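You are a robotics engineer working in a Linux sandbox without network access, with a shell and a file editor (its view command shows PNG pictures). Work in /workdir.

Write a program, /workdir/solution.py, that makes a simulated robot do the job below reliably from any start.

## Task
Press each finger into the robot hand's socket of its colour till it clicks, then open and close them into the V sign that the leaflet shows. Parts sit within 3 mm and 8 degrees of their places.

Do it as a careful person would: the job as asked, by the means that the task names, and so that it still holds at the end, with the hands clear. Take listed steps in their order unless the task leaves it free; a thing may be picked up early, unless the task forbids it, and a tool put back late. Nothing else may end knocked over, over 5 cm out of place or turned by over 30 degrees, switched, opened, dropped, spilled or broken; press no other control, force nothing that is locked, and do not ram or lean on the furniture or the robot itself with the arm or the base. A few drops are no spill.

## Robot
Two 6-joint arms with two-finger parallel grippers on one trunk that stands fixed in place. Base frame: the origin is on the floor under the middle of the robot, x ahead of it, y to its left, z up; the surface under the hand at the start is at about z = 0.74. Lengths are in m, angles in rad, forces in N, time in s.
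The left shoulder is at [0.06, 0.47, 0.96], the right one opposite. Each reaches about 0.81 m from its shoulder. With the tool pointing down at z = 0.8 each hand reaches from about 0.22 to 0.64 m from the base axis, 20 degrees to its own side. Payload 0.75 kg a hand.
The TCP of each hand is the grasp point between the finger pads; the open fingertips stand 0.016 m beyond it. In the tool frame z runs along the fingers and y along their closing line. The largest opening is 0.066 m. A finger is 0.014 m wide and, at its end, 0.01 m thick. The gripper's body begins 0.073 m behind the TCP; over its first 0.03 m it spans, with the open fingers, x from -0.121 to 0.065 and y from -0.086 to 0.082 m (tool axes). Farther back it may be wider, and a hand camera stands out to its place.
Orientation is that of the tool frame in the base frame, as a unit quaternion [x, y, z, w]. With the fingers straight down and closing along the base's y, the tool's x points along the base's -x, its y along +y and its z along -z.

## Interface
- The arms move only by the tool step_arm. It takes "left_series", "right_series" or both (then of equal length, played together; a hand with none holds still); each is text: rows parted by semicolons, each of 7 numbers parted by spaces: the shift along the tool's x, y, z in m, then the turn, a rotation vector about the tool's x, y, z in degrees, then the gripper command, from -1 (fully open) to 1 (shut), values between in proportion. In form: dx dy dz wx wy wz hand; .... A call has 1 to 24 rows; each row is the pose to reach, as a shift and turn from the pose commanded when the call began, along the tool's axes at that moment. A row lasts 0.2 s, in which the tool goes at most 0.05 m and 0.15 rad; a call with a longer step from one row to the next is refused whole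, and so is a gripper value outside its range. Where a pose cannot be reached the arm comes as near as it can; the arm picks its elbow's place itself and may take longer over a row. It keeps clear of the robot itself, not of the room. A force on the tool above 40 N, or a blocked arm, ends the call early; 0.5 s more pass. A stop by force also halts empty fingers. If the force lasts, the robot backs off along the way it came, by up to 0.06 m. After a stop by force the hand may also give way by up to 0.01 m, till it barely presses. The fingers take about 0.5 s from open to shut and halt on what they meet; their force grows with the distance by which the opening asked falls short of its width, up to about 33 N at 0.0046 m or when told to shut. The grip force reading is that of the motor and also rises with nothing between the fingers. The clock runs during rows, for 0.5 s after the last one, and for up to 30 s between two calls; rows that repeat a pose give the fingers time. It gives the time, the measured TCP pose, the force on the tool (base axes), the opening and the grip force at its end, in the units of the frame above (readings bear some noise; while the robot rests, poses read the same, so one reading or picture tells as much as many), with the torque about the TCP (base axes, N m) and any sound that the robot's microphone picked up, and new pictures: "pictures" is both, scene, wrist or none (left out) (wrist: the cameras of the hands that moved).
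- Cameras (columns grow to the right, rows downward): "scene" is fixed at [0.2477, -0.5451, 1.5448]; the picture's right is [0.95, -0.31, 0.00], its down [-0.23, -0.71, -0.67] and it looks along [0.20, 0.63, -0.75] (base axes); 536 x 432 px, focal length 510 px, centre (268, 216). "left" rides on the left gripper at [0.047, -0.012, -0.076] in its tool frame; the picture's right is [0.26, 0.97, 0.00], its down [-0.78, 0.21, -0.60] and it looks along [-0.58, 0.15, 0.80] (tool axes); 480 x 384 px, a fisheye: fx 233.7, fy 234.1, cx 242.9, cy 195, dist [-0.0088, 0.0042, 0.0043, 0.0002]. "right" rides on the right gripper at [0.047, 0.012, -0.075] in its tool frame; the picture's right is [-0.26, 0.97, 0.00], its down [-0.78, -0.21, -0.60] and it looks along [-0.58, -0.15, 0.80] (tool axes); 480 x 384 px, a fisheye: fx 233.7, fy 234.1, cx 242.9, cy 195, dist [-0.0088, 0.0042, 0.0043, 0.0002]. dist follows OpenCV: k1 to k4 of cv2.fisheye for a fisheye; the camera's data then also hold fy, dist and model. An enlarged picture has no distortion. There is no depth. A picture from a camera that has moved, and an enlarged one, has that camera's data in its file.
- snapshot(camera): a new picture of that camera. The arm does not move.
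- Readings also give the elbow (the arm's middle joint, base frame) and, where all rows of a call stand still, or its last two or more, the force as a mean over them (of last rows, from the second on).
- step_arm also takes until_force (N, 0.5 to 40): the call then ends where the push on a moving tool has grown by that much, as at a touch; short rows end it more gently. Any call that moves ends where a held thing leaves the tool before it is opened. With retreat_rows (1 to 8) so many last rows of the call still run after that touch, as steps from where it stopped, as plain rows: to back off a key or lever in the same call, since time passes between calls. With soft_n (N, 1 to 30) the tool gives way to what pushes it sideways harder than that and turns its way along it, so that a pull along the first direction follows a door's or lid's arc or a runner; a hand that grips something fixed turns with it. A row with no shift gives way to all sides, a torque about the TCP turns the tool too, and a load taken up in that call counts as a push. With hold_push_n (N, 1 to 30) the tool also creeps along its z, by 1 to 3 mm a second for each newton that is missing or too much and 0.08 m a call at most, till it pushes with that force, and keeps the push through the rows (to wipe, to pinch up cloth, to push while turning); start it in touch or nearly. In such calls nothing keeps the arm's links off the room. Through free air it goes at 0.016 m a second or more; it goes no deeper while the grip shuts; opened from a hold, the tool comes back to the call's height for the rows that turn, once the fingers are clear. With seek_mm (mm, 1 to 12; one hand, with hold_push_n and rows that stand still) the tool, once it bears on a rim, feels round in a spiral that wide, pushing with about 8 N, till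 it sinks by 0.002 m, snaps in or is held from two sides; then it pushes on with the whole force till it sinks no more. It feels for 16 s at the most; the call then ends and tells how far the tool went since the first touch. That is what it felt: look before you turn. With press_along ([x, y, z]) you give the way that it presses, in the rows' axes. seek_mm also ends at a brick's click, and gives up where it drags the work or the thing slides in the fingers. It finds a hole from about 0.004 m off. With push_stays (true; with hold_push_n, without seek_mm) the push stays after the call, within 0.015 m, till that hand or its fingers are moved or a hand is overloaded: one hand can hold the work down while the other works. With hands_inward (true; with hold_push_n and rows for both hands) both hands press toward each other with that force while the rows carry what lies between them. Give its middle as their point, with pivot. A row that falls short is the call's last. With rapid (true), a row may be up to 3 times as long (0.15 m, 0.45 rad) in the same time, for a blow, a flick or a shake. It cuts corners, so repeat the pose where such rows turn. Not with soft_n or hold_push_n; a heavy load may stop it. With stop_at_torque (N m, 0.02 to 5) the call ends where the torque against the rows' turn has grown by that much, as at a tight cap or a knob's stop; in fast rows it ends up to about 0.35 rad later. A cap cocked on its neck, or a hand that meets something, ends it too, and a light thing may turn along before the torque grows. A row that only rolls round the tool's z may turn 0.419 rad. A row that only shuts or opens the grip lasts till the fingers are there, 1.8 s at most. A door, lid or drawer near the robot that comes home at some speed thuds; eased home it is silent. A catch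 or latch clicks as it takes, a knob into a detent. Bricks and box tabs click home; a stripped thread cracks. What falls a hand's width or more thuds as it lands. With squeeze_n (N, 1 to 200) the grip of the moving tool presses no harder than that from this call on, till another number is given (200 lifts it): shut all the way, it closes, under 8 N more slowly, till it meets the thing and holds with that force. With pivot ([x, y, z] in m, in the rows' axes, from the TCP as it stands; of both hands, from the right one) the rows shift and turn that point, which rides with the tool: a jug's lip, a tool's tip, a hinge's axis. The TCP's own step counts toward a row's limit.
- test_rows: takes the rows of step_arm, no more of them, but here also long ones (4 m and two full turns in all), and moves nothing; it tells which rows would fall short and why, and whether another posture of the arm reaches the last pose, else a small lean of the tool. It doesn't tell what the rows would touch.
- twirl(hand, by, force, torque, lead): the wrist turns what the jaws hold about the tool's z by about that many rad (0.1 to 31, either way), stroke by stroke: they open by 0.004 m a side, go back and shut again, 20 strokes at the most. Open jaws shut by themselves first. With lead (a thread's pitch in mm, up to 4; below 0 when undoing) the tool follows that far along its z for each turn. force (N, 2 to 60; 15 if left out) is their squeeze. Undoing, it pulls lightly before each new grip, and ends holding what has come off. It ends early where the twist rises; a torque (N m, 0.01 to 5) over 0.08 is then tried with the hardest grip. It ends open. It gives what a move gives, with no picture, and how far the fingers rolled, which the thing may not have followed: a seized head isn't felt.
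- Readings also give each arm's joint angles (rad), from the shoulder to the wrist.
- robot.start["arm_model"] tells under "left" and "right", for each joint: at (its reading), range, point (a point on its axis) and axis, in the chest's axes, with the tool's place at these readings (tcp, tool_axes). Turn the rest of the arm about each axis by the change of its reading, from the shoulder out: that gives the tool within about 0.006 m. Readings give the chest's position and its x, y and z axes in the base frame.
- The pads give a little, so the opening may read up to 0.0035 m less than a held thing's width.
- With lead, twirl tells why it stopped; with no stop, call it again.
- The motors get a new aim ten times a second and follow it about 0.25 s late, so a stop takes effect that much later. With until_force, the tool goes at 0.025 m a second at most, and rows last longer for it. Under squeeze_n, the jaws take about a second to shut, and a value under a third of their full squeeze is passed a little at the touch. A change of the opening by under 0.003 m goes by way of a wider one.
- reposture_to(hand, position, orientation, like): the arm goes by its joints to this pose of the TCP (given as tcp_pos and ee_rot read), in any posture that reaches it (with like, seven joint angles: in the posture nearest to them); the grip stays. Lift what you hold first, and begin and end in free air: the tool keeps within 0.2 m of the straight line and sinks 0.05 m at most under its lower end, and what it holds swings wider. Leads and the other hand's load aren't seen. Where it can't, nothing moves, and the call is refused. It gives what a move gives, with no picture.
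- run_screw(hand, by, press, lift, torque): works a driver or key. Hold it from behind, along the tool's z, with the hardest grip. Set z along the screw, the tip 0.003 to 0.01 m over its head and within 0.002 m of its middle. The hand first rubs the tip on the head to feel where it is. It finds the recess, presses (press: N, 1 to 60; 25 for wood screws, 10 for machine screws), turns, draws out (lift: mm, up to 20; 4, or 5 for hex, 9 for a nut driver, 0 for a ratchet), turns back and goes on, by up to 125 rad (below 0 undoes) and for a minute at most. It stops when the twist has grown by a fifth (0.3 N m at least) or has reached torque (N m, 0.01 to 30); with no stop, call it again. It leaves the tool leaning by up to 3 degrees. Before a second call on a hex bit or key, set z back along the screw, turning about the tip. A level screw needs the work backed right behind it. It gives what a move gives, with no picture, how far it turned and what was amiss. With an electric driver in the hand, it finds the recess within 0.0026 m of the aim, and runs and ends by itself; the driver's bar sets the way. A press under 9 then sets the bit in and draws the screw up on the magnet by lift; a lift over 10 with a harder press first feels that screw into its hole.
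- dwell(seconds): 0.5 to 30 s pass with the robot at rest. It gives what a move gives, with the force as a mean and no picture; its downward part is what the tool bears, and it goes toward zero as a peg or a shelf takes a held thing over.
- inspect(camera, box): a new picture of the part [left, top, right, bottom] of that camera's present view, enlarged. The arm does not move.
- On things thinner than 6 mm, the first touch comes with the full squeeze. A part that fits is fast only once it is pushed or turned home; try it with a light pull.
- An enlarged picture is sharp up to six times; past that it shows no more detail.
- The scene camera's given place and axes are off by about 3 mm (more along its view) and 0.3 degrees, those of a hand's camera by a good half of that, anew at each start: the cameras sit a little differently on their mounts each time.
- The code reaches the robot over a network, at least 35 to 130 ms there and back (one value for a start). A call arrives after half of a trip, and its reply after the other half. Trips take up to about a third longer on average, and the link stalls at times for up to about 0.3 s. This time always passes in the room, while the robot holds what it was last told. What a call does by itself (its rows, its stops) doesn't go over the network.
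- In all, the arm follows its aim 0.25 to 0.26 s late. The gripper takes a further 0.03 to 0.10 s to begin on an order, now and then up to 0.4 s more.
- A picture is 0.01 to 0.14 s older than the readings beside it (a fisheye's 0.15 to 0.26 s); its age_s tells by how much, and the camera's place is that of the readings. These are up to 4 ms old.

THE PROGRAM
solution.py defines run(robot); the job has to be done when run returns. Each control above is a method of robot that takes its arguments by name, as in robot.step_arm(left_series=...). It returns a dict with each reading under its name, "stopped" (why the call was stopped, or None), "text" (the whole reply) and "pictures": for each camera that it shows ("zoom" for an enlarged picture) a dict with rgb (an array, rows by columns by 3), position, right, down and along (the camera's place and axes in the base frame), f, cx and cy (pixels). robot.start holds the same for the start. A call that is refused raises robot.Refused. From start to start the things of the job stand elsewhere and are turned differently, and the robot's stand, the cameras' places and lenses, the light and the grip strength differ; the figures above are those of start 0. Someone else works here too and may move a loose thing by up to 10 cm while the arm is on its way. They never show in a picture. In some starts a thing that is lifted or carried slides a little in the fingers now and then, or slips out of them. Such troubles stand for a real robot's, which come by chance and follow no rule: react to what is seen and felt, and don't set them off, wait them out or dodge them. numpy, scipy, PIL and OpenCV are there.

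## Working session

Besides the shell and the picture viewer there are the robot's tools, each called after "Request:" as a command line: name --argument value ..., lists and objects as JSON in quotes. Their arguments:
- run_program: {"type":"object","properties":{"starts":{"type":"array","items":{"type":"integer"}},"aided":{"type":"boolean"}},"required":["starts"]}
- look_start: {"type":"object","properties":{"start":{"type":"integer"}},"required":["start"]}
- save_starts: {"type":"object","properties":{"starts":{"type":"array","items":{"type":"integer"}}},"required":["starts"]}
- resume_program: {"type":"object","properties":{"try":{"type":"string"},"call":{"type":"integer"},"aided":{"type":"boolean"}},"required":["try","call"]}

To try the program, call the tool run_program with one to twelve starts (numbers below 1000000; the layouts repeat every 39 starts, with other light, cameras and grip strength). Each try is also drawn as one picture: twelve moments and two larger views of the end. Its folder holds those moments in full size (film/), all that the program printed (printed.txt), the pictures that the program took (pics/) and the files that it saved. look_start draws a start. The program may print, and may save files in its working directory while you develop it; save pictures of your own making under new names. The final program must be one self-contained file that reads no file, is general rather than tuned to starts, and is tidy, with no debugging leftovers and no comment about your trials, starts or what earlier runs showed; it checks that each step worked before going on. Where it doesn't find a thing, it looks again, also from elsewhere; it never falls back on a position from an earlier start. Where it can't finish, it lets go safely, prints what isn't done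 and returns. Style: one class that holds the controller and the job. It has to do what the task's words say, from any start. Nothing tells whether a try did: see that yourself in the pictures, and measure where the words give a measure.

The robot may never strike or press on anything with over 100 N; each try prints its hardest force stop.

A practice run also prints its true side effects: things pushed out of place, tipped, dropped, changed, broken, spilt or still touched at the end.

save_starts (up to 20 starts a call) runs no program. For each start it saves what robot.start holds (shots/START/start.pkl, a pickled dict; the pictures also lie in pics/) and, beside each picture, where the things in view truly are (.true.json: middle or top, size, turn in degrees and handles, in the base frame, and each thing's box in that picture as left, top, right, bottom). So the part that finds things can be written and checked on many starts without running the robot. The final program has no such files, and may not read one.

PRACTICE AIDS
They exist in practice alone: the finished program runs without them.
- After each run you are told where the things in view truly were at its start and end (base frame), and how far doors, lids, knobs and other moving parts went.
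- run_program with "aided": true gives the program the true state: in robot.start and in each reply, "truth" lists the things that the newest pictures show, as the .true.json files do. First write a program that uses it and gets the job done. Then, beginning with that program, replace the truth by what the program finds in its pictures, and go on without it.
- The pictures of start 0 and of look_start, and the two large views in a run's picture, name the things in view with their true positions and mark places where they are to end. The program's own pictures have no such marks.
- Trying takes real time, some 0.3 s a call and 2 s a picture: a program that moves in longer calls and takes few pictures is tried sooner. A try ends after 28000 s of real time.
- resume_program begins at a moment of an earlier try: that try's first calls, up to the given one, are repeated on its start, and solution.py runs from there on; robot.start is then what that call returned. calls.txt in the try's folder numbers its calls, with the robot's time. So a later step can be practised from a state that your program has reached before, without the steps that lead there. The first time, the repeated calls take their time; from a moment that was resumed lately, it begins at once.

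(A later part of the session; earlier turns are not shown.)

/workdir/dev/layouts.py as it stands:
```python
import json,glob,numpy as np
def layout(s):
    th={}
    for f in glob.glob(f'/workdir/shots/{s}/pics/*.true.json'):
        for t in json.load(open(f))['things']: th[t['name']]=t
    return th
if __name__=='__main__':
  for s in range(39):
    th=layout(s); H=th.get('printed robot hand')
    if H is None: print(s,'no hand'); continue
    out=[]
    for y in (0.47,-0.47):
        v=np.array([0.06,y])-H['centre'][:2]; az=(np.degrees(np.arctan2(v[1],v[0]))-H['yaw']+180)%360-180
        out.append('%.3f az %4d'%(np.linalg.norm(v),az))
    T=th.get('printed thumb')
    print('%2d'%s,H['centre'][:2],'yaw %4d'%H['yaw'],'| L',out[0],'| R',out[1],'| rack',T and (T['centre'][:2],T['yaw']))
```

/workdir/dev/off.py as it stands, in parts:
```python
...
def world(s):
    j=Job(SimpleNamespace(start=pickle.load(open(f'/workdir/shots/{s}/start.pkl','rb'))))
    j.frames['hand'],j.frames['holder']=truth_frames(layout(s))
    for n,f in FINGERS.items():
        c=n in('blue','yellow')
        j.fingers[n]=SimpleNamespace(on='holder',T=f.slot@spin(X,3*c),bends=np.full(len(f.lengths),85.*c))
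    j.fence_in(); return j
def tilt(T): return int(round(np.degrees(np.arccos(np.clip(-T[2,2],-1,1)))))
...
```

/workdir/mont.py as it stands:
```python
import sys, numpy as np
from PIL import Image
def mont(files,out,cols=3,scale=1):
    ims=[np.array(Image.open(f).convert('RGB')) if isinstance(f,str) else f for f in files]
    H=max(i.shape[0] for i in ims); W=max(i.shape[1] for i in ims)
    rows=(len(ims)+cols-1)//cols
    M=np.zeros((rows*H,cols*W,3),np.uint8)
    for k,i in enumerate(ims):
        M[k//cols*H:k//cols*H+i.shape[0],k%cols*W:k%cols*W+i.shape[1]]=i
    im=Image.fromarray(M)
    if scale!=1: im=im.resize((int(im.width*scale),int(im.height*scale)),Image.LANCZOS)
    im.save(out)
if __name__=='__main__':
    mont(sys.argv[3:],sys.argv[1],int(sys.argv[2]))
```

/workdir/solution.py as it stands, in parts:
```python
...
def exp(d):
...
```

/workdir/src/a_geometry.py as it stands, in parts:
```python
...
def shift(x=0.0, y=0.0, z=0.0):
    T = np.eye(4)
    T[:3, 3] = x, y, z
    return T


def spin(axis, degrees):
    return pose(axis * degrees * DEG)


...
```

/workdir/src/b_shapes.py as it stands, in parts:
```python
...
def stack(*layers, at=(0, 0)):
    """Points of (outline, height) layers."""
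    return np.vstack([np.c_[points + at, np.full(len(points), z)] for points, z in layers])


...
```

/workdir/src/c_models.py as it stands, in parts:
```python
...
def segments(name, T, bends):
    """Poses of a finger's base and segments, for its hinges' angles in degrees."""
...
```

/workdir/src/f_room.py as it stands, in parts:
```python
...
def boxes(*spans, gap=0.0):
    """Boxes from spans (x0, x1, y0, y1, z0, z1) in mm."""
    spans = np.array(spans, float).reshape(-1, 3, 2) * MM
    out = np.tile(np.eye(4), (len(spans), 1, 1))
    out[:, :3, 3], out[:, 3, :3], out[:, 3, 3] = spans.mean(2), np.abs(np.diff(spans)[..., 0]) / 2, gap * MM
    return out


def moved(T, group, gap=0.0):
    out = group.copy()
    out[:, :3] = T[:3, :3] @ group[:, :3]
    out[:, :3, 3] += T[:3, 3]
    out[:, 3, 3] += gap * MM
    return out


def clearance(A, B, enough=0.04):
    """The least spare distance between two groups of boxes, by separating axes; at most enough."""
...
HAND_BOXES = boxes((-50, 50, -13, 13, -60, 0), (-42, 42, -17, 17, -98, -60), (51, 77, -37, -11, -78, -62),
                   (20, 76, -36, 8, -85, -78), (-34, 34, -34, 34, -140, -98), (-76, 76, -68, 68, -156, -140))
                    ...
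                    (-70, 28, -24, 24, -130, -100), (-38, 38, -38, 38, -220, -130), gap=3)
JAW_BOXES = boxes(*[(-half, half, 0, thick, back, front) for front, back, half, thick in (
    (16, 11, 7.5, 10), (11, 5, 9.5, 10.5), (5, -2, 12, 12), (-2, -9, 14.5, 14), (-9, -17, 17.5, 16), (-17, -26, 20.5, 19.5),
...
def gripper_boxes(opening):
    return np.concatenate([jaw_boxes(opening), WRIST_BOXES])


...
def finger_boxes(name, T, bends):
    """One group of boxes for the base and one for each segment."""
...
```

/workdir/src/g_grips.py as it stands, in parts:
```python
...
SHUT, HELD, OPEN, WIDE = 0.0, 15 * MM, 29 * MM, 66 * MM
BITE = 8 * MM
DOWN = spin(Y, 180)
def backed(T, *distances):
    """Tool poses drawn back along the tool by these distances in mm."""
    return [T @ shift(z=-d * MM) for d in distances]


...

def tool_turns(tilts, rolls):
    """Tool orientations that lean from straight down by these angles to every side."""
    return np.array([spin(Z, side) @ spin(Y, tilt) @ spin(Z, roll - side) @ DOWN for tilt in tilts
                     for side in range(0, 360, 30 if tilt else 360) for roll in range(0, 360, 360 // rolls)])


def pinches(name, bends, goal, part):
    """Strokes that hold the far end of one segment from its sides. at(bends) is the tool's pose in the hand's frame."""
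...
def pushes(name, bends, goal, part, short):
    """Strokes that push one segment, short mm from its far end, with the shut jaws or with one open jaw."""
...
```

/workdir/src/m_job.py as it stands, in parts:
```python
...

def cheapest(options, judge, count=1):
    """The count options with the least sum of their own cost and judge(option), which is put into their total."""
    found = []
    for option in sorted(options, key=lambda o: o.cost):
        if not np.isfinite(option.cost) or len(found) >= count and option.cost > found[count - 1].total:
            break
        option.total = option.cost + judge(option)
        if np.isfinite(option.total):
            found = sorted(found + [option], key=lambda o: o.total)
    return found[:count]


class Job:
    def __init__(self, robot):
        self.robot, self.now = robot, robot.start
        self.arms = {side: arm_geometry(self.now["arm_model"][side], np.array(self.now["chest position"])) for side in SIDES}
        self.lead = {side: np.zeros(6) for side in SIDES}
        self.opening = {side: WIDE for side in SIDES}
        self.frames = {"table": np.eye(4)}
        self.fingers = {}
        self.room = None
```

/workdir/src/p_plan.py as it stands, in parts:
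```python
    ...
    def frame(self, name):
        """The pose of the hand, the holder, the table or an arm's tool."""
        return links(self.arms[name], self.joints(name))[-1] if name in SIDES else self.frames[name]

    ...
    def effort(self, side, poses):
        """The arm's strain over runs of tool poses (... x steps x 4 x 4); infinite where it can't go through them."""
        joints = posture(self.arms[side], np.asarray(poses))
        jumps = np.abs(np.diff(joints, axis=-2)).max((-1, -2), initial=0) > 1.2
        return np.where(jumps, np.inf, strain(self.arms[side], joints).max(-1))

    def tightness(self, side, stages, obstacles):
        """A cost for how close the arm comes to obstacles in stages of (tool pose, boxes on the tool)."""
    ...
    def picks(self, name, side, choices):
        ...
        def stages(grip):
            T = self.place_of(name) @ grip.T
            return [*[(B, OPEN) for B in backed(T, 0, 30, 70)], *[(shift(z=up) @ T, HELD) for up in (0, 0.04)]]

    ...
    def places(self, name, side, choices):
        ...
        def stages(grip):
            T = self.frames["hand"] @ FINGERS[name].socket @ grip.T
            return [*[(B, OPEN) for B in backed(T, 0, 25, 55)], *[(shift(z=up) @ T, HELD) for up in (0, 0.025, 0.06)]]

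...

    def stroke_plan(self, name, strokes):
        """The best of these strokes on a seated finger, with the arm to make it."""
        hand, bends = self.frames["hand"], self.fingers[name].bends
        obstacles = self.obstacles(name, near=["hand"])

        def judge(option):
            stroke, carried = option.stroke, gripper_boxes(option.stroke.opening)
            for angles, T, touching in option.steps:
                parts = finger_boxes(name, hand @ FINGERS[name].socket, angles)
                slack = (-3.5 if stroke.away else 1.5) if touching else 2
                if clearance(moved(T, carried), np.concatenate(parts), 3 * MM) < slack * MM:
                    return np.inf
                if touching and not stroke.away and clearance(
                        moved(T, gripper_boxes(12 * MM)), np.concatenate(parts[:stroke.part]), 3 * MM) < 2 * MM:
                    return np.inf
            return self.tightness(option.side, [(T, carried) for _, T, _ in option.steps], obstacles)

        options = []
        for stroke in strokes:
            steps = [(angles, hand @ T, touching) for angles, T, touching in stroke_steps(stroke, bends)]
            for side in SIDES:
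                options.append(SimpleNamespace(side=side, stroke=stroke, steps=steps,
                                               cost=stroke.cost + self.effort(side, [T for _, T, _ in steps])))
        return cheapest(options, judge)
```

```bash
cd /workdir; export OMP_NUM_THREADS=1 OPENBLAS_NUM_THREADS=1
cat > tmp/t9.py <<'E'
import sys; sys.path.insert(0,'/workdir/dev')
from off import *
A=np.array
def ss(j,r):
    if not r: return 'NONE'
    o=r[0]; T=inv(j.frames['hand'])@o.steps[5][1]; z=-T[:3,2]
    return '%.1f %s t%d@%d %s'%(o.total,o.side[0].upper(),tilt(T),np.degrees(np.arctan2(z[1],z[0])),{SHUT:'s',OPEN:'',WIDE:'w'}[o.stroke.opening])
for s in eval(sys.argv[1]):
    j=world(s); out=[]; t=time.time()
    for n in FINGERS: j.fingers[n].on='hand'; j.fingers[n].T=FINGERS[n].socket
    def do(n,b0,b1,kind,part,short=10):
        b0,b1=A(b0,float),A(b1,float); j.fingers[n].bends=b0
        out.append(ss(j,j.stroke_plan(n,pinches(n,b0,b1,part) if kind=='pinch' else pushes(n,b0,b1,part,short))))
        j.fingers[n].bends=b1
    do('yellow',(85,85),(40,10),'pinch',2)
    do('yellow',(85,85),(50,85),'pinch',1)
    do('yellow',(50,85),(40,10),'pinch',2)
    do('yellow',(40,10),(0,0),'push',2)
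    do('green',(0,0),(50,0),'push',2)
    do('green',(50,0),(50,86),'pinch',2)
    do('green',(50,86),(86,86),'push',1,3)
    do('orange',(0,),(86,),'push',1,14)
    print('%2d'%s,' | '.join('%-17s'%o for o in out),'%.0fs'%(time.time()-t),flush=True)
E
timeout 560 python3 tmp/t9.py 'range(0,20)' > tmp/o1.txt 2>&1 & timeout 560 python3 tmp/t9.py 'range(20,39)' > tmp/o2.txt 2>&1; wait; cat tmp/o1.txt tmp/o2.txt | cut -c1-200
```

```text
 0 1.7 R t54@-95     | 1.6 R t61@-93     | 1.2 R t58@-94     | 2.1 R t45@-90 w   | 1.1 L t15@179 w   | 2.1 R t63@-93     | 1.2 L t15@179 w   | NONE              58s
 1 1.0 L t29@-102    | 0.7 L t31@-101    | 0.7 L t29@-102    | 1.4 L t45@-120 s  | 1.2 L t15@-179 w  | 1.6 L t53@-95     | 1.5 L t30@-120 w  | 3.3 R t60@-30 w   59s
 2 NONE              | 4.0 L t11@-62     | NONE              | 1.7 L t30@0 w     | 2.2 L t15@59 w    | NONE              | 2.3 L t30@-30 w   | 2.9 L t60@-30 w   87s
 3 2.4 R t80@-91     | 1.2 L t12@-124    | 0.8 L t14@118     | 1.8 R t45@-120 s  | 1.1 L t15@179 w   | 2.9 R t79@-79     | 1.2 L t15@180 w   | 2.9 R t60@-59 w   78s
 4 NONE              | 2.9 R t21@-152    | 3.3 R t19@172     | 1.7 L t60@-30 s   | 1.1 R t15@179 w   | NONE              | 1.2 R t15@179 w   | 2.8 L t60@-30 w   104s
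 5 NONE              | NONE              | NONE              | 3.3 R t60@-150 w  | 1.3 L t30@150 w   | NONE              | 1.7 L t15@179 w   | NONE              68s
20 2.5 R t69@-79     | 1.1 R t26@-104    | 0.9 R t21@-108    | 1.7 R t45@-60 s   | 1.1 L t15@179 w   | 2.6 R t80@-91     | 1.2 L t15@180 w   | 3.0 R t45@-59 w   56s
21 0.9 L t48@-96     | 0.8 L t17@-113    | 0.7 L t11@-128    | 1.2 L t45@-90 s   | 1.2 L t30@-180 w  | 1.6 L t63@-93     | 1.3 L t30@-180 w  | 2.7 L t45@-60 w   66s
22 2.8 R t79@-79     | 0.9 R t21@-108    | 0.8 R t21@-108    | 1.5 R t45@-120 w  | 1.1 L t15@179 w   | 3.4 R t20@-74     | 1.2 L t15@179 w   | 2.8 R t60@-59 w   74s
23 0.8 L t29@-102    | 0.6 L t31@-101    | 0.6 L t28@-103    | 1.2 L t45@-90 s   | 2.0 L t30@-120 w  | 1.5 L t53@-95     | 1.6 L t30@-120 w  | 3.0 L t60@-30 w   87s
24 NONE              | 3.3 L t11@-62     | NONE              | 1.6 L t30@0 w     | 1.6 R t30@150 w   | NONE              | 1.7 R t30@180 w   | 4.1 L t60@-30 w   115s
25 0.8 L t29@-102    | 0.6 L t31@-101    | 0.5 L t28@-103    | 1.1 L t45@-90 s   | 1.7 L t15@-89 w   | 1.4 L t53@-95     | 1.6 L t30@-120 w  | 3.2 L t60@-59 w   80s
```

```bash
cd /workdir; python3 - <<'E'
s=open('src/g_grips.py').read()
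a=s.index('def tool_turns'); 
s=s[:a]+'''def tool_turns(tilts, sides, rolls):
    """Tool orientations that lean from straight down by these angles, to so many sides and with so many rolls."""
    return np.array([spin(Z, side) @ spin(Y, tilt) @ spin(Z, roll - side) @ DOWN for tilt in tilts
                     for side in range(0, 360, 360 // sides if tilt else 360) for roll in range(0, 360, 360 // rolls)])


MEETINGS = (np.array([shift(*at) for at in itertools.product(
    (0.33, 0.38, 0.43), (-0.12, -0.06, 0, 0.06, 0.12), (0.92, 0.98, 1.04, 1.1))])[:, None]
    @ tool_turns((0, 25, 50, 75), 12, 12)).reshape(-1, 4, 4)
PUSH_TURNS = tool_turns((0, 10, 20, 32, 45, 60, 75), 18, 18)


def pinches(name, bends, goal, part):
    """A family of strokes that hold the far end of a segment from its sides and take the hinges to the goal.

    at(angles) gives the tool's pose for each stroke in the hand's frame.
    """
    shape = FINGERS[name]
    along = shape.lengths[part - 1] - (7 * MM if part == len(shape.lengths) else 0)
    ways = np.array(list(itertools.product(range(-40, 91, 10), (0, -10, 10, -20, 20), (90, 270), (0, 0.15, 0.3, 0.45))))
    turns = np.array([spin(X, tilt) @ spin(Y, lean) @ spin(Z, flip) @ DOWN @ shift(z=-BITE - MM) for tilt, lean, flip, _ in ways])

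    def at(angles):
        follow = ways[:, 3] * sum((angles - bends)[:part]) - sum(angles[:part])
        T = segments(name, shape.socket, angles)[part] @ shift(z=along)
        return T @ np.array([spin(X, angle) for angle in follow]) @ turns

    return SimpleNamespace(at=at, goal=goal, part=part, away=None, opening=np.full(len(ways), OPEN),
                           cost=(ways[:, 1] / 12) ** 2 + np.abs(ways[:, 0]) / 200 + 0.5 * (0.45 - ways[:, 3]))


def pushes(name, bends, goal, part, short):
    """A family of strokes that push a segment, short mm from its far end, with the shut jaws or with one open jaw."""
    shape, sense = FINGERS[name], np.sign(sum((goal - bends)[:part]))
    tips = np.array([[[x, y, z] for y in ys for x, z in ((7, 16), (-7, 16), (10, 8), (-10, 8))]
                     for ys in ((-10, 10), (33, 43), (-43, -33))]) * MM

    def face(angles):
        return segments(name, shape.socket, angles)[part] @ shift(0, sense * 8.3 * MM, shape.lengths[part - 1] - short * MM)

    turns = PUSH_TURNS[PUSH_TURNS[:, :3, 2] @ face(goal)[:3, 1] * sense < 0.2]
    turn, tip, aside = [index.ravel() for index in np.meshgrid(np.arange(len(turns)), np.arange(3), (0, -5, 5))]
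    turns, corners = turns[turn], np.einsum("nij,nkj->nki", turns[turn, :3, :3], tips[tip])

    def at(angles):
        surface, T = face(angles), turns.copy()
        normal = sense * surface[:3, 1]
        height = corners @ normal
        lowest = height.min(1, keepdims=True)
        share = np.exp((lowest - height) / (1.5 * MM))
        touch = np.einsum("nk,nki->ni", share / share.sum(1, keepdims=True), corners)
        T[:, :3, 3] = (surface[:3, 3] + np.outer(aside * MM, surface[:3, 0]) - touch
                       + (touch @ normal - lowest[:, 0])[:, None] * normal)
        return T

    return SimpleNamespace(at=at, goal=goal, part=part, away=lambda angles: sense * face(angles)[:3, 1],
                           opening=np.where(tip, WIDE, SHUT),
                           cost=np.abs(aside) / 10 + np.arccos(-turns[:, 2, 2]) + 0.2 * (tip > 0) + short / 30)


def stand_off(family, angles):
    """The tool poses that lead away from a stroke's touch: just clear of the finger, then farther back."""
    T = family.at(angles)
    if family.away:
        T = shift(*8 * MM * family.away(angles)) @ T
    return backed(T, 0, 24)
'''
open('src/g_grips.py','w').write(s)
s=open('src/p_plan.py').read()
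a=s.index('    def stroke_plan')
s=s[:a]+'''    def stroke_plan(self, name, families):
        """The best stroke of these families on a seated finger, with the arm to make it."""
        hand, bends = self.frames["hand"], self.fingers[name].bends
        obstacles = self.obstacles(name, near=["hand"])

        def judge(option):
            family, poses = option.family, option.poses
            if any(clearance(moved(poses[k], WRIST_BOXES), obstacles, 2 * MM) < 1.5 * MM for k in (4, 1)):
                return np.inf
            carried = gripper_boxes(option.opening)
            for k, (T, parts) in enumerate(zip(poses, family.parts)):
                touching = 1 < k < 6
                if clearance(moved(T, carried), np.concatenate(parts), 3 * MM) < (-3 if touching and family.away else 2) * MM:
                    return np.inf
                if touching and not family.away and clearance(
                        moved(T, gripper_boxes(HELD)), np.concatenate(parts[:family.part]), 3 * MM) < 1.5 * MM:
                    return np.inf
            return self.tightness(option.side, [(T, carried) for T in poses], obstacles)

        options = []
        for family in families:
            path = np.linspace(bends, family.goal, 4)
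            poses = hand @ np.stack([*stand_off(family, bends)[::-1], *map(family.at, path), *stand_off(family, family.goal)], 1)
            family.parts = [finger_boxes(name, hand @ FINGERS[name].socket, path[k]) for k in (0, 0, 0, 1, 2, 3, 3, 3)]
            for side in SIDES:
                cost = family.cost + self.effort(side, poses)
                options += [SimpleNamespace(side=side, family=family, index=i, poses=poses[i], opening=family.opening[i],
                                            cost=cost[i]) for i in np.flatnonzero(np.isfinite(cost))]
        return cheapest(options, judge)
'''
s=s.replace("backed(T, 0, 30, 70)], *[(shift(z=up) @ T, HELD) for up in (0, 0.04)]]","backed(T, 0, 26)], *[(shift(z=up) @ T, HELD) for up in (0, 0.026)]]")
s=s.replace("backed(T, 0, 25, 55)], *[(shift(z=up) @ T, HELD) for up in (0, 0.025, 0.06)]]","backed(T, 0, 24)], *[(shift(z=up) @ T, HELD) for up in (0, 0.02, 0.04)]]")
open('src/p_plan.py','w').write(s)
E
export OMP_NUM_THREADS=1 OPENBLAS_NUM_THREADS=1
cat > tmp/t9.py <<'E'
import sys; sys.path.insert(0,'/workdir/dev')
from off import *
A=np.array
def ss(j,r):
    if not r: return 'NONE'
    o=r[0]; T=inv(j.frames['hand'])@o.poses[5]; z=-T[:3,2]
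    return '%.1f %s t%d@%d%s %s'%(o.total,o.side[0].upper(),tilt(T),np.degrees(np.arctan2(z[1],z[0])),{SHUT:'s',OPEN:'',WIDE:'w'}[o.opening],','.join('%d'%x for x in o.family.goal))
for s in eval(sys.argv[1]):
    j=world(s); out=[]; t=time.time()
    for n in FINGERS: j.fingers[n].on='hand'; j.fingers[n].T=FINGERS[n].socket
    def do(n,b0,goals,kind,part,shorts=(10,)):
        b0=A(b0,float); j.fingers[n].bends=b0
        r=j.stroke_plan(n,[pinches(n,b0,A(g,float),part) if kind=='pinch' else pushes(n,b0,A(g,float),part,sh) for g in goals for sh in shorts])
        out.append(ss(j,r)); j.fingers[n].bends=r[0].family.goal if r else A(goals[0],float); return j.fingers[n].bends
    b=do('yellow',(85,85),[(50,85),(40,85),(60,85)],'pinch',1)
    b=do('yellow',b,[(40,10),(30,30),(50,10),(60,10)],'pinch',2)
    do('yellow',b,[(0,0)],'push',2,(10,20))
    b=do('green',(0,0),[(45,0)],'push',2)
    b=do('green',b,[(30,86),(40,86),(50,86)],'pinch',2)
    do('green',b,[(86,86)],'push',1,(3,))
    do('orange',(0,),[(86,)],'push',1,(12,22,32))
    print('%2d'%s,' | '.join('%-21s'%o for o in out),'%.0fs'%(time.time()-t),flush=True)
E
timeout 560 python3 tmp/t9.py '[0,2,4,5,6,10,11,13,16,17]' > tmp/o1.txt 2>&1 & timeout 560 python3 tmp/t9.py '[18,19,24,26,30,32,15,38,14,29]' > tmp/o2.txt 2>&1; wait; cat tmp/o1.txt tmp/o2.txt | cut -c1-200
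```

```text
 0 1.5 R t69@-92 60,85   | 1.3 R t37@-99 60,10   | 2.8 R t60@-80w 0,0    | 1.4 L t20@180w 45,0   | 1.8 R t77@-91 40,86   | 1.7 L t32@-160w 86,86 | 5.4 R t60@-100w 86    88s
 2 2.4 L t7@-63 60,85    | NONE                  | 2.0 L t32@0w 0,0      | 2.0 L t10@79w 45,0    | 3.3 L t3@-12 30,86    | 3.1 L t45@119w 86,86  | 3.0 L t60@-40w 86     87s
 4 2.1 R t9@-138 60,85   | 6.2 R t27@174 40,10   | 2.0 L t60@-19s 0,0    | 1.4 R t20@180w 45,0   | 2.4 R t7@-169 30,86   | 1.7 R t32@-160w 86,86 | 3.0 L t60@-40w 86     72s
 5 5.5 L t17@-179 60,85  | NONE                  | 3.0 L t32@0w 0,0      | 1.6 L t20@140w 45,0   | 3.3 L t3@-12 30,86    | 1.9 L t32@160w 86,86  | NONE                  50s
 6 1.1 L t9@-138 60,85   | 1.8 L t24@106 40,10   | 1.9 L t32@-19w 0,0    | 1.8 L t0@-20w 45,0    | 2.2 L t14@-77 40,86   | 2.5 R t32@140w 86,86  | 2.8 L t60@-40w 86     76s
10 2.5 L t7@-63 60,85    | NONE                  | 2.0 L t32@0w 0,0      | 1.7 R t32@160w 45,0   | 3.7 L t3@-12 30,86    | 2.0 R t32@180w 86,86  | 3.2 L t75@-19w 86     89s
18 1.6 R t9@-138 60,85   | 7.2 R t27@174 40,10   | 2.4 R t45@-140w 0,0   | 1.4 R t20@180w 45,0   | 2.3 R t7@-169 30,86   | 1.6 R t32@-160w 86,86 | 3.3 L t75@0w 86       109s
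19 2.3 L t7@-63 60,85    | 4.0 L t13@75 40,10    | 1.8 L t60@-40s 0,0    | 2.5 L t10@19w 45,0    | 4.3 L t3@-23 30,86    | 5.6 L t60@99w 86,86   | 2.9 L t60@-40w 86     83s
24 2.1 L t10@-72 60,85   | NONE                  | 1.9 L t32@0w 0,0      | 1.7 L t32@119w 45,0   | 2.7 L t3@-12 30,86    | 2.0 R t32@159w 86,86  | 3.2 L t75@0w 86       73s
26 1.1 R t39@-98 60,85   | 1.0 R t37@-99 60,10   | 2.4 R t60@-80w 0,0    | 1.4 L t20@180w 45,0   | 1.4 R t77@-91 40,86   | 1.6 L t32@180w 86,86  | 4.8 R t45@-100w 86    56s
30 1.4 L t9@-138 60,85   | 5.8 R t54@-121 50,10  | 3.6 R t60@-120w 0,0   | 1.4 L t20@180w 45,0   | 2.2 L t7@-169 30,86   | 1.7 L t32@180w 86,86  | NONE                  66s
32 2.2 R t33@-120 60,85  | 1.9 R t25@-132 60,10  | 2.3 R t60@-120w 0,0   | 1.5 R t20@-160w 45,0  | 2.4 R t51@-95 30,86   | 1.9 R t32@160w 86,86  | NONE                  53s
15 NONE                  | NONE                  | NONE                  | 2.9 R t45@160w 45,0   | NONE                  | 2.9 R t45@160w 86,86  | 4.7 L t75@20w 86      25s
38 NONE                  | NONE                  | NONE                  | 2.1 R t32@140w 45,0   | NONE                  | 2.4 R t32@160w 86,86  | 5.9 L t75@20w 86      21s
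14 1.0 R t20@-109 60,85  | 0.9 R t21@-108 40,10  | 1.9 R t45@-60w 0,0    | 1.6 L t32@180w 45,0   | 1.9 R t21@-108 40,86  | 1.8 L t32@-160w 86,86 | 3.0 R t32@-60w 86     36s
29 1.0 R t24@-106 60,85  | 1.0 R t21@-108 40,10  | 2.0 R t45@-80w 0,0    | 1.5 L t20@180w 45,0   | 1.9 R t41@-82 30,86   | 1.8 L t32@180w 86,86  | 3.4 R t45@-59w 86     34s
```

```bash
cd /workdir; ls runs/014_start9 runs/014_start9/pics | head -40; python3 mont.py tmp/m.png 4 runs/014_start9/pics/*zoom*.png
```

```text
runs/014_start9:
calls.txt
film
film.png
log.pkl
pics
printed.txt
solution.py

runs/014_start9/pics:
000_left.json
000_left.png
000_right.json
000_right.png
000_scene.json
000_scene.png
006_zoom.json
006_zoom.png
009_zoom.json
009_zoom.png
013_zoom.json
013_zoom.png
016_zoom.json
016_zoom.png
020_zoom.json
020_zoom.png
023_zoom.json
023_zoom.png
027_zoom.json
027_zoom.png
030_zoom.json
030_zoom.png
```

View /workdir/tmp/m.png

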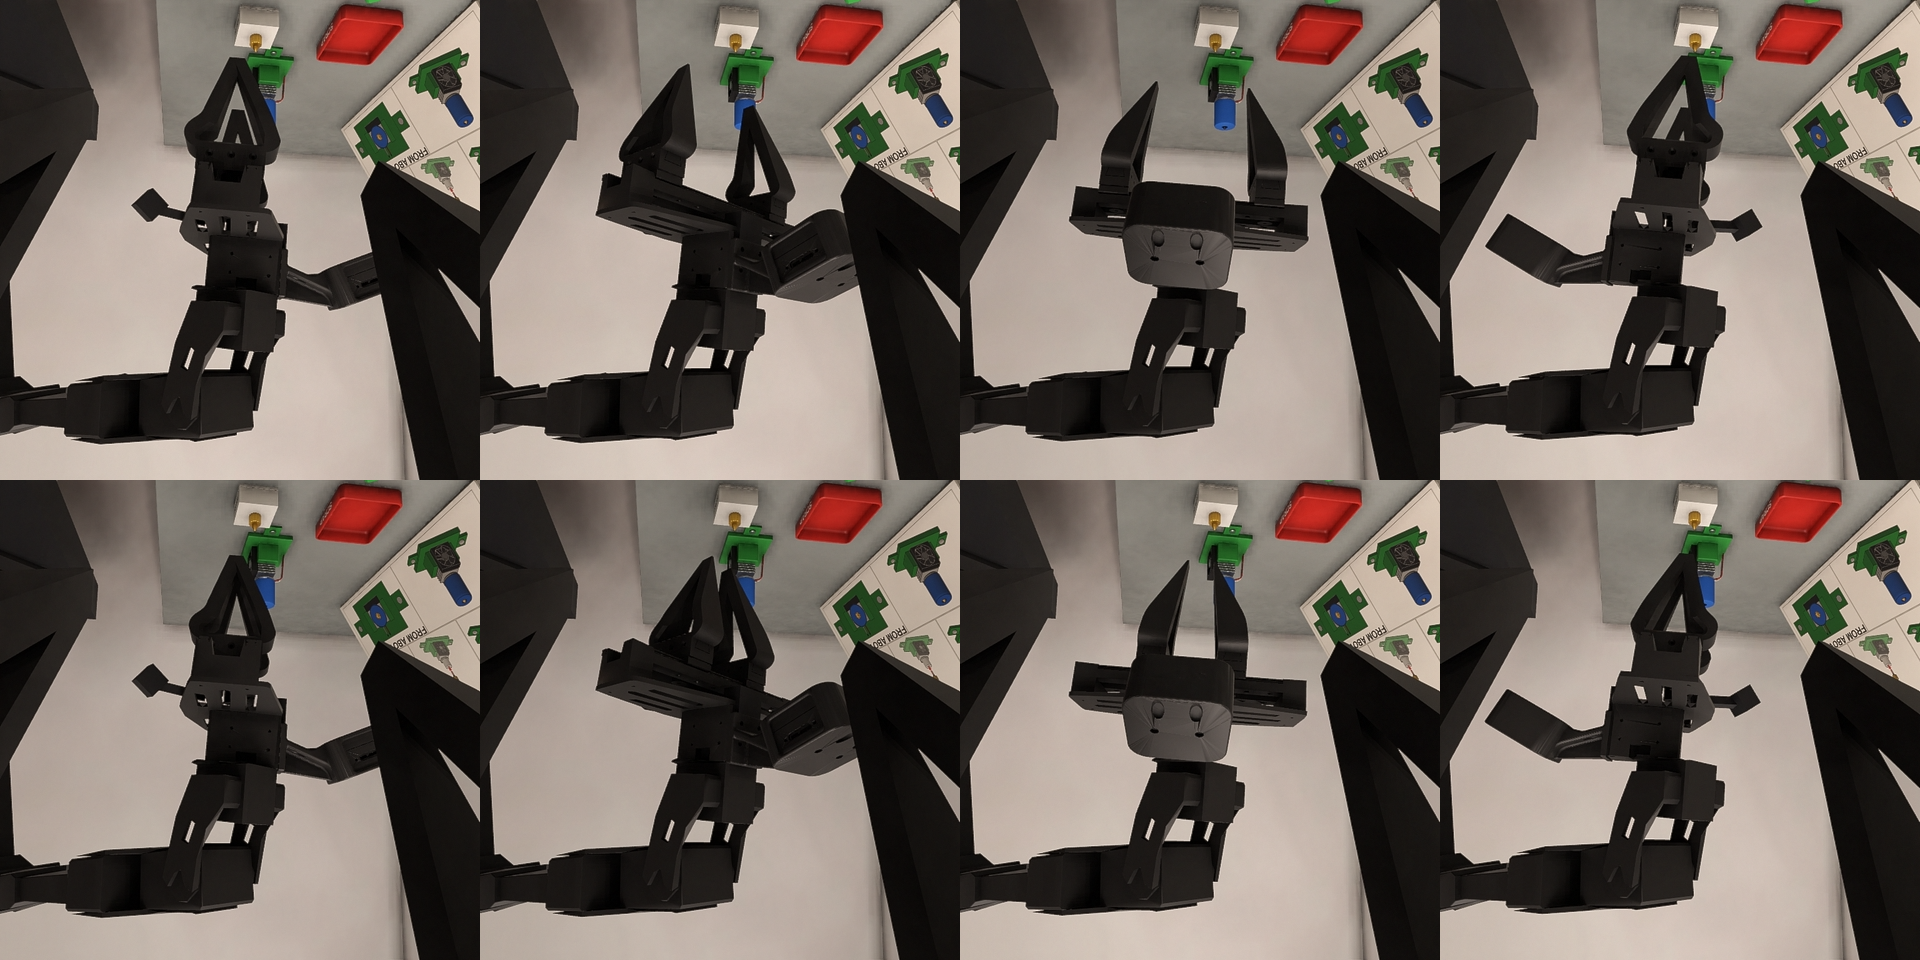

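```bash
cd /workdir; python3 - <<'E'
s=open('src/f_room.py').read()
a=s.index('WRIST_BOXES'); b=s.index('JAW_BOXES')
s=s[:a]+'''WRIST_BOXES = boxes((-21, 21, -86, 86, -98, -73), (-32, 32, -86, 86, -106, -96), (28, 65, -24, 24, -100, -73),
                    (-121, -68, -28, 28, -130, -76), (-70, 28, -24, 24, -130, -104), (-38, 38, -38, 38, -220, -130), gap=3)
'''+s[b:]
open('src/f_room.py','w').write(s)
E
cat > tmp/t10.py <<'E'
import sys; sys.path.insert(0,'/workdir/dev')
from off import *
A=np.array
st={'blue':(86,86),'green':(86,86),'red':(0,0),'yellow':(0,0)}
obs=np.concatenate([HAND_BOXES]+[g for n,b in st.items() for g in finger_boxes(n,FINGERS[n].socket,b)])
import collections
for b0 in (0,50):
  best=collections.defaultdict(lambda:-9)
  for short in (12,22,32):
    f=pushes('orange',A([b0*1.]),A([86.]),1,short); path=np.linspace(A([b0*1.]),f.goal,4)
    P=np.stack([*stand_off(f,path[0])[::-1],*map(f.at,path),*stand_off(f,f.goal)],1)
    own=[np.concatenate(finger_boxes('orange',FINGERS['orange'].socket,path[k])) for k in (0,0,0,1,2,3,3,3)]
    for i in np.random.default_rng(0).permutation(len(P))[:9000]:
        z=-P[i,0,:3,2]; key=(tilt(P[i,0]),int(round(np.degrees(np.arctan2(z[1],z[0]))))if tilt(P[i,0]) else 0)
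        if best[key]>5: continue
        g=gripper_boxes(f.opening[i]); c=0.01
        for k in (5,4,3,2,1,0,6,7):
            c=clearance(moved(P[i,k],g),obs,c)
            if c<0: break
            if clearance(moved(P[i,k],g),own[k],0.003)<(-0.003 if 1<k<6 else 0.002): c=-1; break
        best[key]=max(best[key],c*1000)
  print('from',b0,'az',list(range(-180,181,20)))
  for t in (0,10,20,32,45,60,75): print(t,' '.join('%3s'%('%d'%best[(t,a)] if best[(t,a)]>0 else '.') for a in range(-180,181,20)))
E
OMP_NUM_THREADS=1 python3 tmp/t10.py
```

```text
from 0 az [-180, -160, -140, -120, -100, -80, -60, -40, -20, 0, 20, 40, 60, 80, 100, 120, 140, 160, 180]
0   .   .   .   .   .   .   .   .   .   .   .   .   .   .   .   .   .   .   .
10   .   .   .   .   .   .   .   .   .   .   .   .   .   .   .   .   .   .   .
20   .   .   .   .   .   .   .   .   .   .   .   .   .   .   .   .   .   .   .
32   .   .   .   .   .   4   5   4   .   .   .   .   .   .   .   .   .   .   .
45   .   .   .   .   3   7   5   5   6   2   0   .   .   .   .   .   .   .   .
60   .   .   .   .   5   5   6   7   5   5   4   .   .   .   .   .   .   .   .
75   .   .   .   .   5   6   6   6   5   5   6   .   .   .   .   .   .   .   .
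from 50 az [-180, -160, -140, -120, -100, -80, -60, -40, -20, 0, 20, 40, 60, 80, 100, 120, 140, 160, 180]
0   .   .   .   .   .   .   .   .   .   .   .   .   .   .   .   .   .   .   .
10   .   .   .   .   .   .   .   .   .   .   .   .   .   .   .   .   .   .   .
20   .   .   .   0   .   0   .   .   .   .   .   .   .   .   .   .   .   .   .
32   .   .   .   2   7   4   4   4   .   .   .   .   .   .   .   .   .   .   .
45   .   .   .   1   6   7   5   5   6   2   0   .   .   .   .   .   .   .   .
60   .   .   .   1   5   5   6   7   5   5   4   .   .   .   .   .   .   .   .
75   .   .   .   1   5   6   6   5   5   5   6   .   .   .   .   .   .   .   .
```

```bash
cd /workdir; python3 - <<'E'
s=open('src/g_grips.py').read()
a=s.index('    along = shape.lengths[part - 1]'); b=s.index('def pushes')
s=s[:a]+'''    along = shape.lengths[part - 1] - (9 * MM if part == len(shape.lengths) else 0)
    tilt, lean, flip, ahead, follow = np.array(list(itertools.product(
        range(-40, 91, 10), (0, -10, 10, -20, 20), (90, 270), (0, 4), (0, 0.15, 0.3, 0.45)))).T
    turns = np.array([spin(X, a) @ spin(Y, b) @ shift(y=-d * MM) @ spin(Z, c) @ DOWN @ shift(z=-BITE - MM)
                      for a, b, c, d in zip(tilt, lean, flip, ahead)])

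    def at(angles):
        back = np.tile(np.eye(4), (len(turns), 1, 1))
        back[:, :3, :3] = Rotation.from_euler("x", follow * sum((angles - bends)[:part]) - sum(angles[:part]), True).as_matrix()
        return segments(name, shape.socket, angles)[part] @ shift(z=along) @ back @ turns

    return SimpleNamespace(at=at, goal=goal, part=part, away=None, opening=np.full(len(turns), OPEN),
                           cost=(lean / 12) ** 2 + np.abs(tilt) / 200 + 0.5 * (0.45 - follow) + ahead / 8)


'''+s[b:]
open('src/g_grips.py','w').write(s)
s=open('src/m_job.py').read()
a=s.index('def cheapest'); b=s.index('class Job')
s=s[:a]+'''def cheapest(options, judge, count=1, leeway=0.0):
    """The count options with the least total of their own cost and judge(option), or within a leeway of the least."""
    found = []
    for option in sorted(options, key=lambda o: o.cost):
        if not np.isfinite(option.cost) or len(found) >= count and option.cost + leeway > found[count - 1].total:
            break
        option.total = option.cost + judge(option)
        if np.isfinite(option.total):
            found = sorted(found + [option], key=lambda o: o.total)
    return found[:count]


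'''+s[b:]
open('src/m_job.py','w').write(s)
s=open('src/p_plan.py').read()
s=s.replace("        return cheapest(options, judge)\n","        return cheapest(options, judge, leeway=0.5)\n")
open('src/p_plan.py','w').write(s)
E
export OMP_NUM_THREADS=1 OPENBLAS_NUM_THREADS=1
sed -i "s/\[(50,85),(40,85),(60,85)\]/[(45,85)]/; s/\[(40,10),(30,30),(50,10),(60,10)\]/[(45,10),(60,10)]/" tmp/t9.py
timeout 560 python3 tmp/t9.py '[0,2,4,5,6,10,11,13,16,17]' > tmp/o1.txt 2>&1 & timeout 560 python3 tmp/t9.py '[18,19,24,26,30,32,3,31,33,37]' > tmp/o2.txt 2>&1; wait; cat tmp/o1.txt tmp/o2.txt | cut -c1-200
```

```text
 0 1.6 R t52@-95 45,85   | 1.2 R t47@-96 45,10   | 2.7 R t45@-100w 0,0   | 1.4 L t20@180w 45,0   | 1.9 L t12@126 30,86   | 1.7 L t32@-160w 86,86 | 5.4 R t60@-100w 86    46s
 2 3.3 L t10@-72 45,85   | 2.9 L t24@81 45,10    | 2.0 L t32@0w 0,0      | 2.0 L t10@79w 45,0    | 2.9 L t10@71 30,86    | 3.1 L t45@119w 86,86  | 3.0 L t60@-40w 86     62s
 4 2.6 R t22@-140 45,85  | 1.8 R t29@125 45,10   | 2.3 L t60@-19w 0,0    | 1.4 R t20@180w 45,0   | 1.9 R t12@126 30,86   | 1.7 R t32@-160w 86,86 | 3.0 L t60@-40w 86     50s
 5 NONE                  | 2.7 L t24@106 45,10   | 3.1 R t60@-140w 0,0   | 1.6 L t20@140w 45,0   | 2.1 L t12@126 30,86   | 1.9 L t32@160w 86,86  | NONE                  38s
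 6 1.5 L t16@-116 45,85  | 1.1 L t25@105 45,10   | 2.0 L t60@-40w 0,0    | 1.8 L t0@-20w 45,0    | 2.2 L t12@126 30,86   | 2.3 R t32@160w 86,86  | 2.8 L t60@-40w 86     49s
10 3.5 L t10@-72 45,85   | 3.0 L t24@81 45,10    | 2.4 L t32@0w 0,0      | 1.7 R t32@160w 45,0   | 3.0 L t10@71 30,86    | 2.0 R t32@180w 86,86  | 3.2 L t75@-19w 86     34s
11 1.1 L t16@-116 45,85  | 0.7 L t25@105 45,10   | 2.0 L t45@-40w 0,0    | 1.6 L t0@80s 45,0     | 1.7 L t18@-112 40,86  | 1.8 L t20@-160w 86,86 | 2.8 L t32@-59w 86     77s
13 5.3 R t58@-118 45,85  | 3.8 R t54@-107 60,10  | 3.2 R t75@-120s 0,0   | 1.6 L t20@160w 45,0   | 3.2 L t12@126 30,86   | 1.9 L t32@180w 86,86  | NONE                  15s
16 3.6 L t10@-72 45,85   | 3.3 L t24@106 45,10   | 2.3 L t32@0w 0,0      | 1.9 L t32@119w 45,0   | 2.9 L t10@71 30,86    | 2.9 L t45@119w 86,86  | 3.1 L t60@-40w 86     46s
17 4.1 L t20@-149 45,85  | 6.3 R t58@-118 60,10  | 5.6 L t75@-160s 0,0   | 1.5 L t20@160w 45,0   | 2.1 L t12@126 30,86   | 1.7 L t32@180w 86,86  | NONE                  24s
18 2.1 R t12@-124 45,85  | 1.5 R t24@106 45,10   | 2.8 L t60@-19w 0,0    | 1.4 R t20@180w 45,0   | 1.9 R t12@126 30,86   | 1.6 R t32@-160w 86,86 | 3.3 L t75@0w 86       42s
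19 3.0 L t14@-76 45,85   | 2.3 L t24@81 45,10    | 1.9 L t45@-40w 0,0    | 2.5 L t10@19w 45,0    | 3.6 L t10@71 30,86    | 5.6 L t60@99w 86,86   | 2.9 L t60@-40w 86     65s
24 2.8 L t10@-72 45,85   | 1.9 L t24@106 45,10   | 2.1 L t32@0w 0,0      | 1.7 L t32@119w 45,0   | 2.2 L t12@126 30,86   | 2.0 R t32@159w 86,86  | 3.2 L t75@0w 86       57s
26 1.1 R t42@-97 45,85   | 0.9 R t34@-100 60,10  | 2.4 R t60@-80w 0,0    | 1.4 L t20@160w 45,0   | 1.7 R t86@-90 40,86   | 1.6 L t32@180w 86,86  | 4.8 R t45@-100w 86    37s
30 1.8 L t12@-124 45,85  | 1.3 L t25@105 45,10   | 3.4 R t60@-120w 0,0   | 1.4 L t20@160w 45,0   | 1.9 L t12@124 30,86   | 1.7 L t32@180w 86,86  | NONE                  37s
32 2.2 R t28@-127 45,85  | 1.7 R t21@-142 60,10  | 2.3 R t60@-120w 0,0   | 1.5 R t20@-160w 45,0  | 2.7 R t51@-95 30,86   | 1.9 R t32@160w 86,86  | NONE                  21s
 3 1.1 L t16@-116 45,85  | 0.7 L t25@105 45,10   | 2.2 R t60@-59s 0,0    | 1.4 L t20@180w 45,0   | 1.6 L t18@-112 40,86  | 1.5 L t20@-160w 86,86 | 3.3 R t45@-60w 86     30s
31 1.0 L t33@-101 45,85  | 0.9 L t24@-106 60,10  | 2.1 L t60@-59s 0,0    | 2.6 L t20@-59w 45,0   | 1.8 L t61@-82 30,86   | 3.7 L t32@-120w 86,86 | 2.8 L t32@-59w 86     61s
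33 0.9 L t19@-110 45,85  | 0.6 L t18@111 60,10   | 2.1 L t60@-59s 0,0    | 1.9 L t0@80s 45,0     | 1.7 L t42@-82 30,86   | 2.8 L t20@-160w 86,86 | 2.7 L t32@-59w 86     59s
37 0.9 L t16@-116 45,85  | 0.6 L t7@-171 60,10   | 2.1 L t60@-59s 0,0    | 1.4 L t20@-140w 45,0  | 1.7 L t14@-119 40,86  | 1.6 L t20@-160w 86,86 | 2.8 L t45@-40w 86     23s
```

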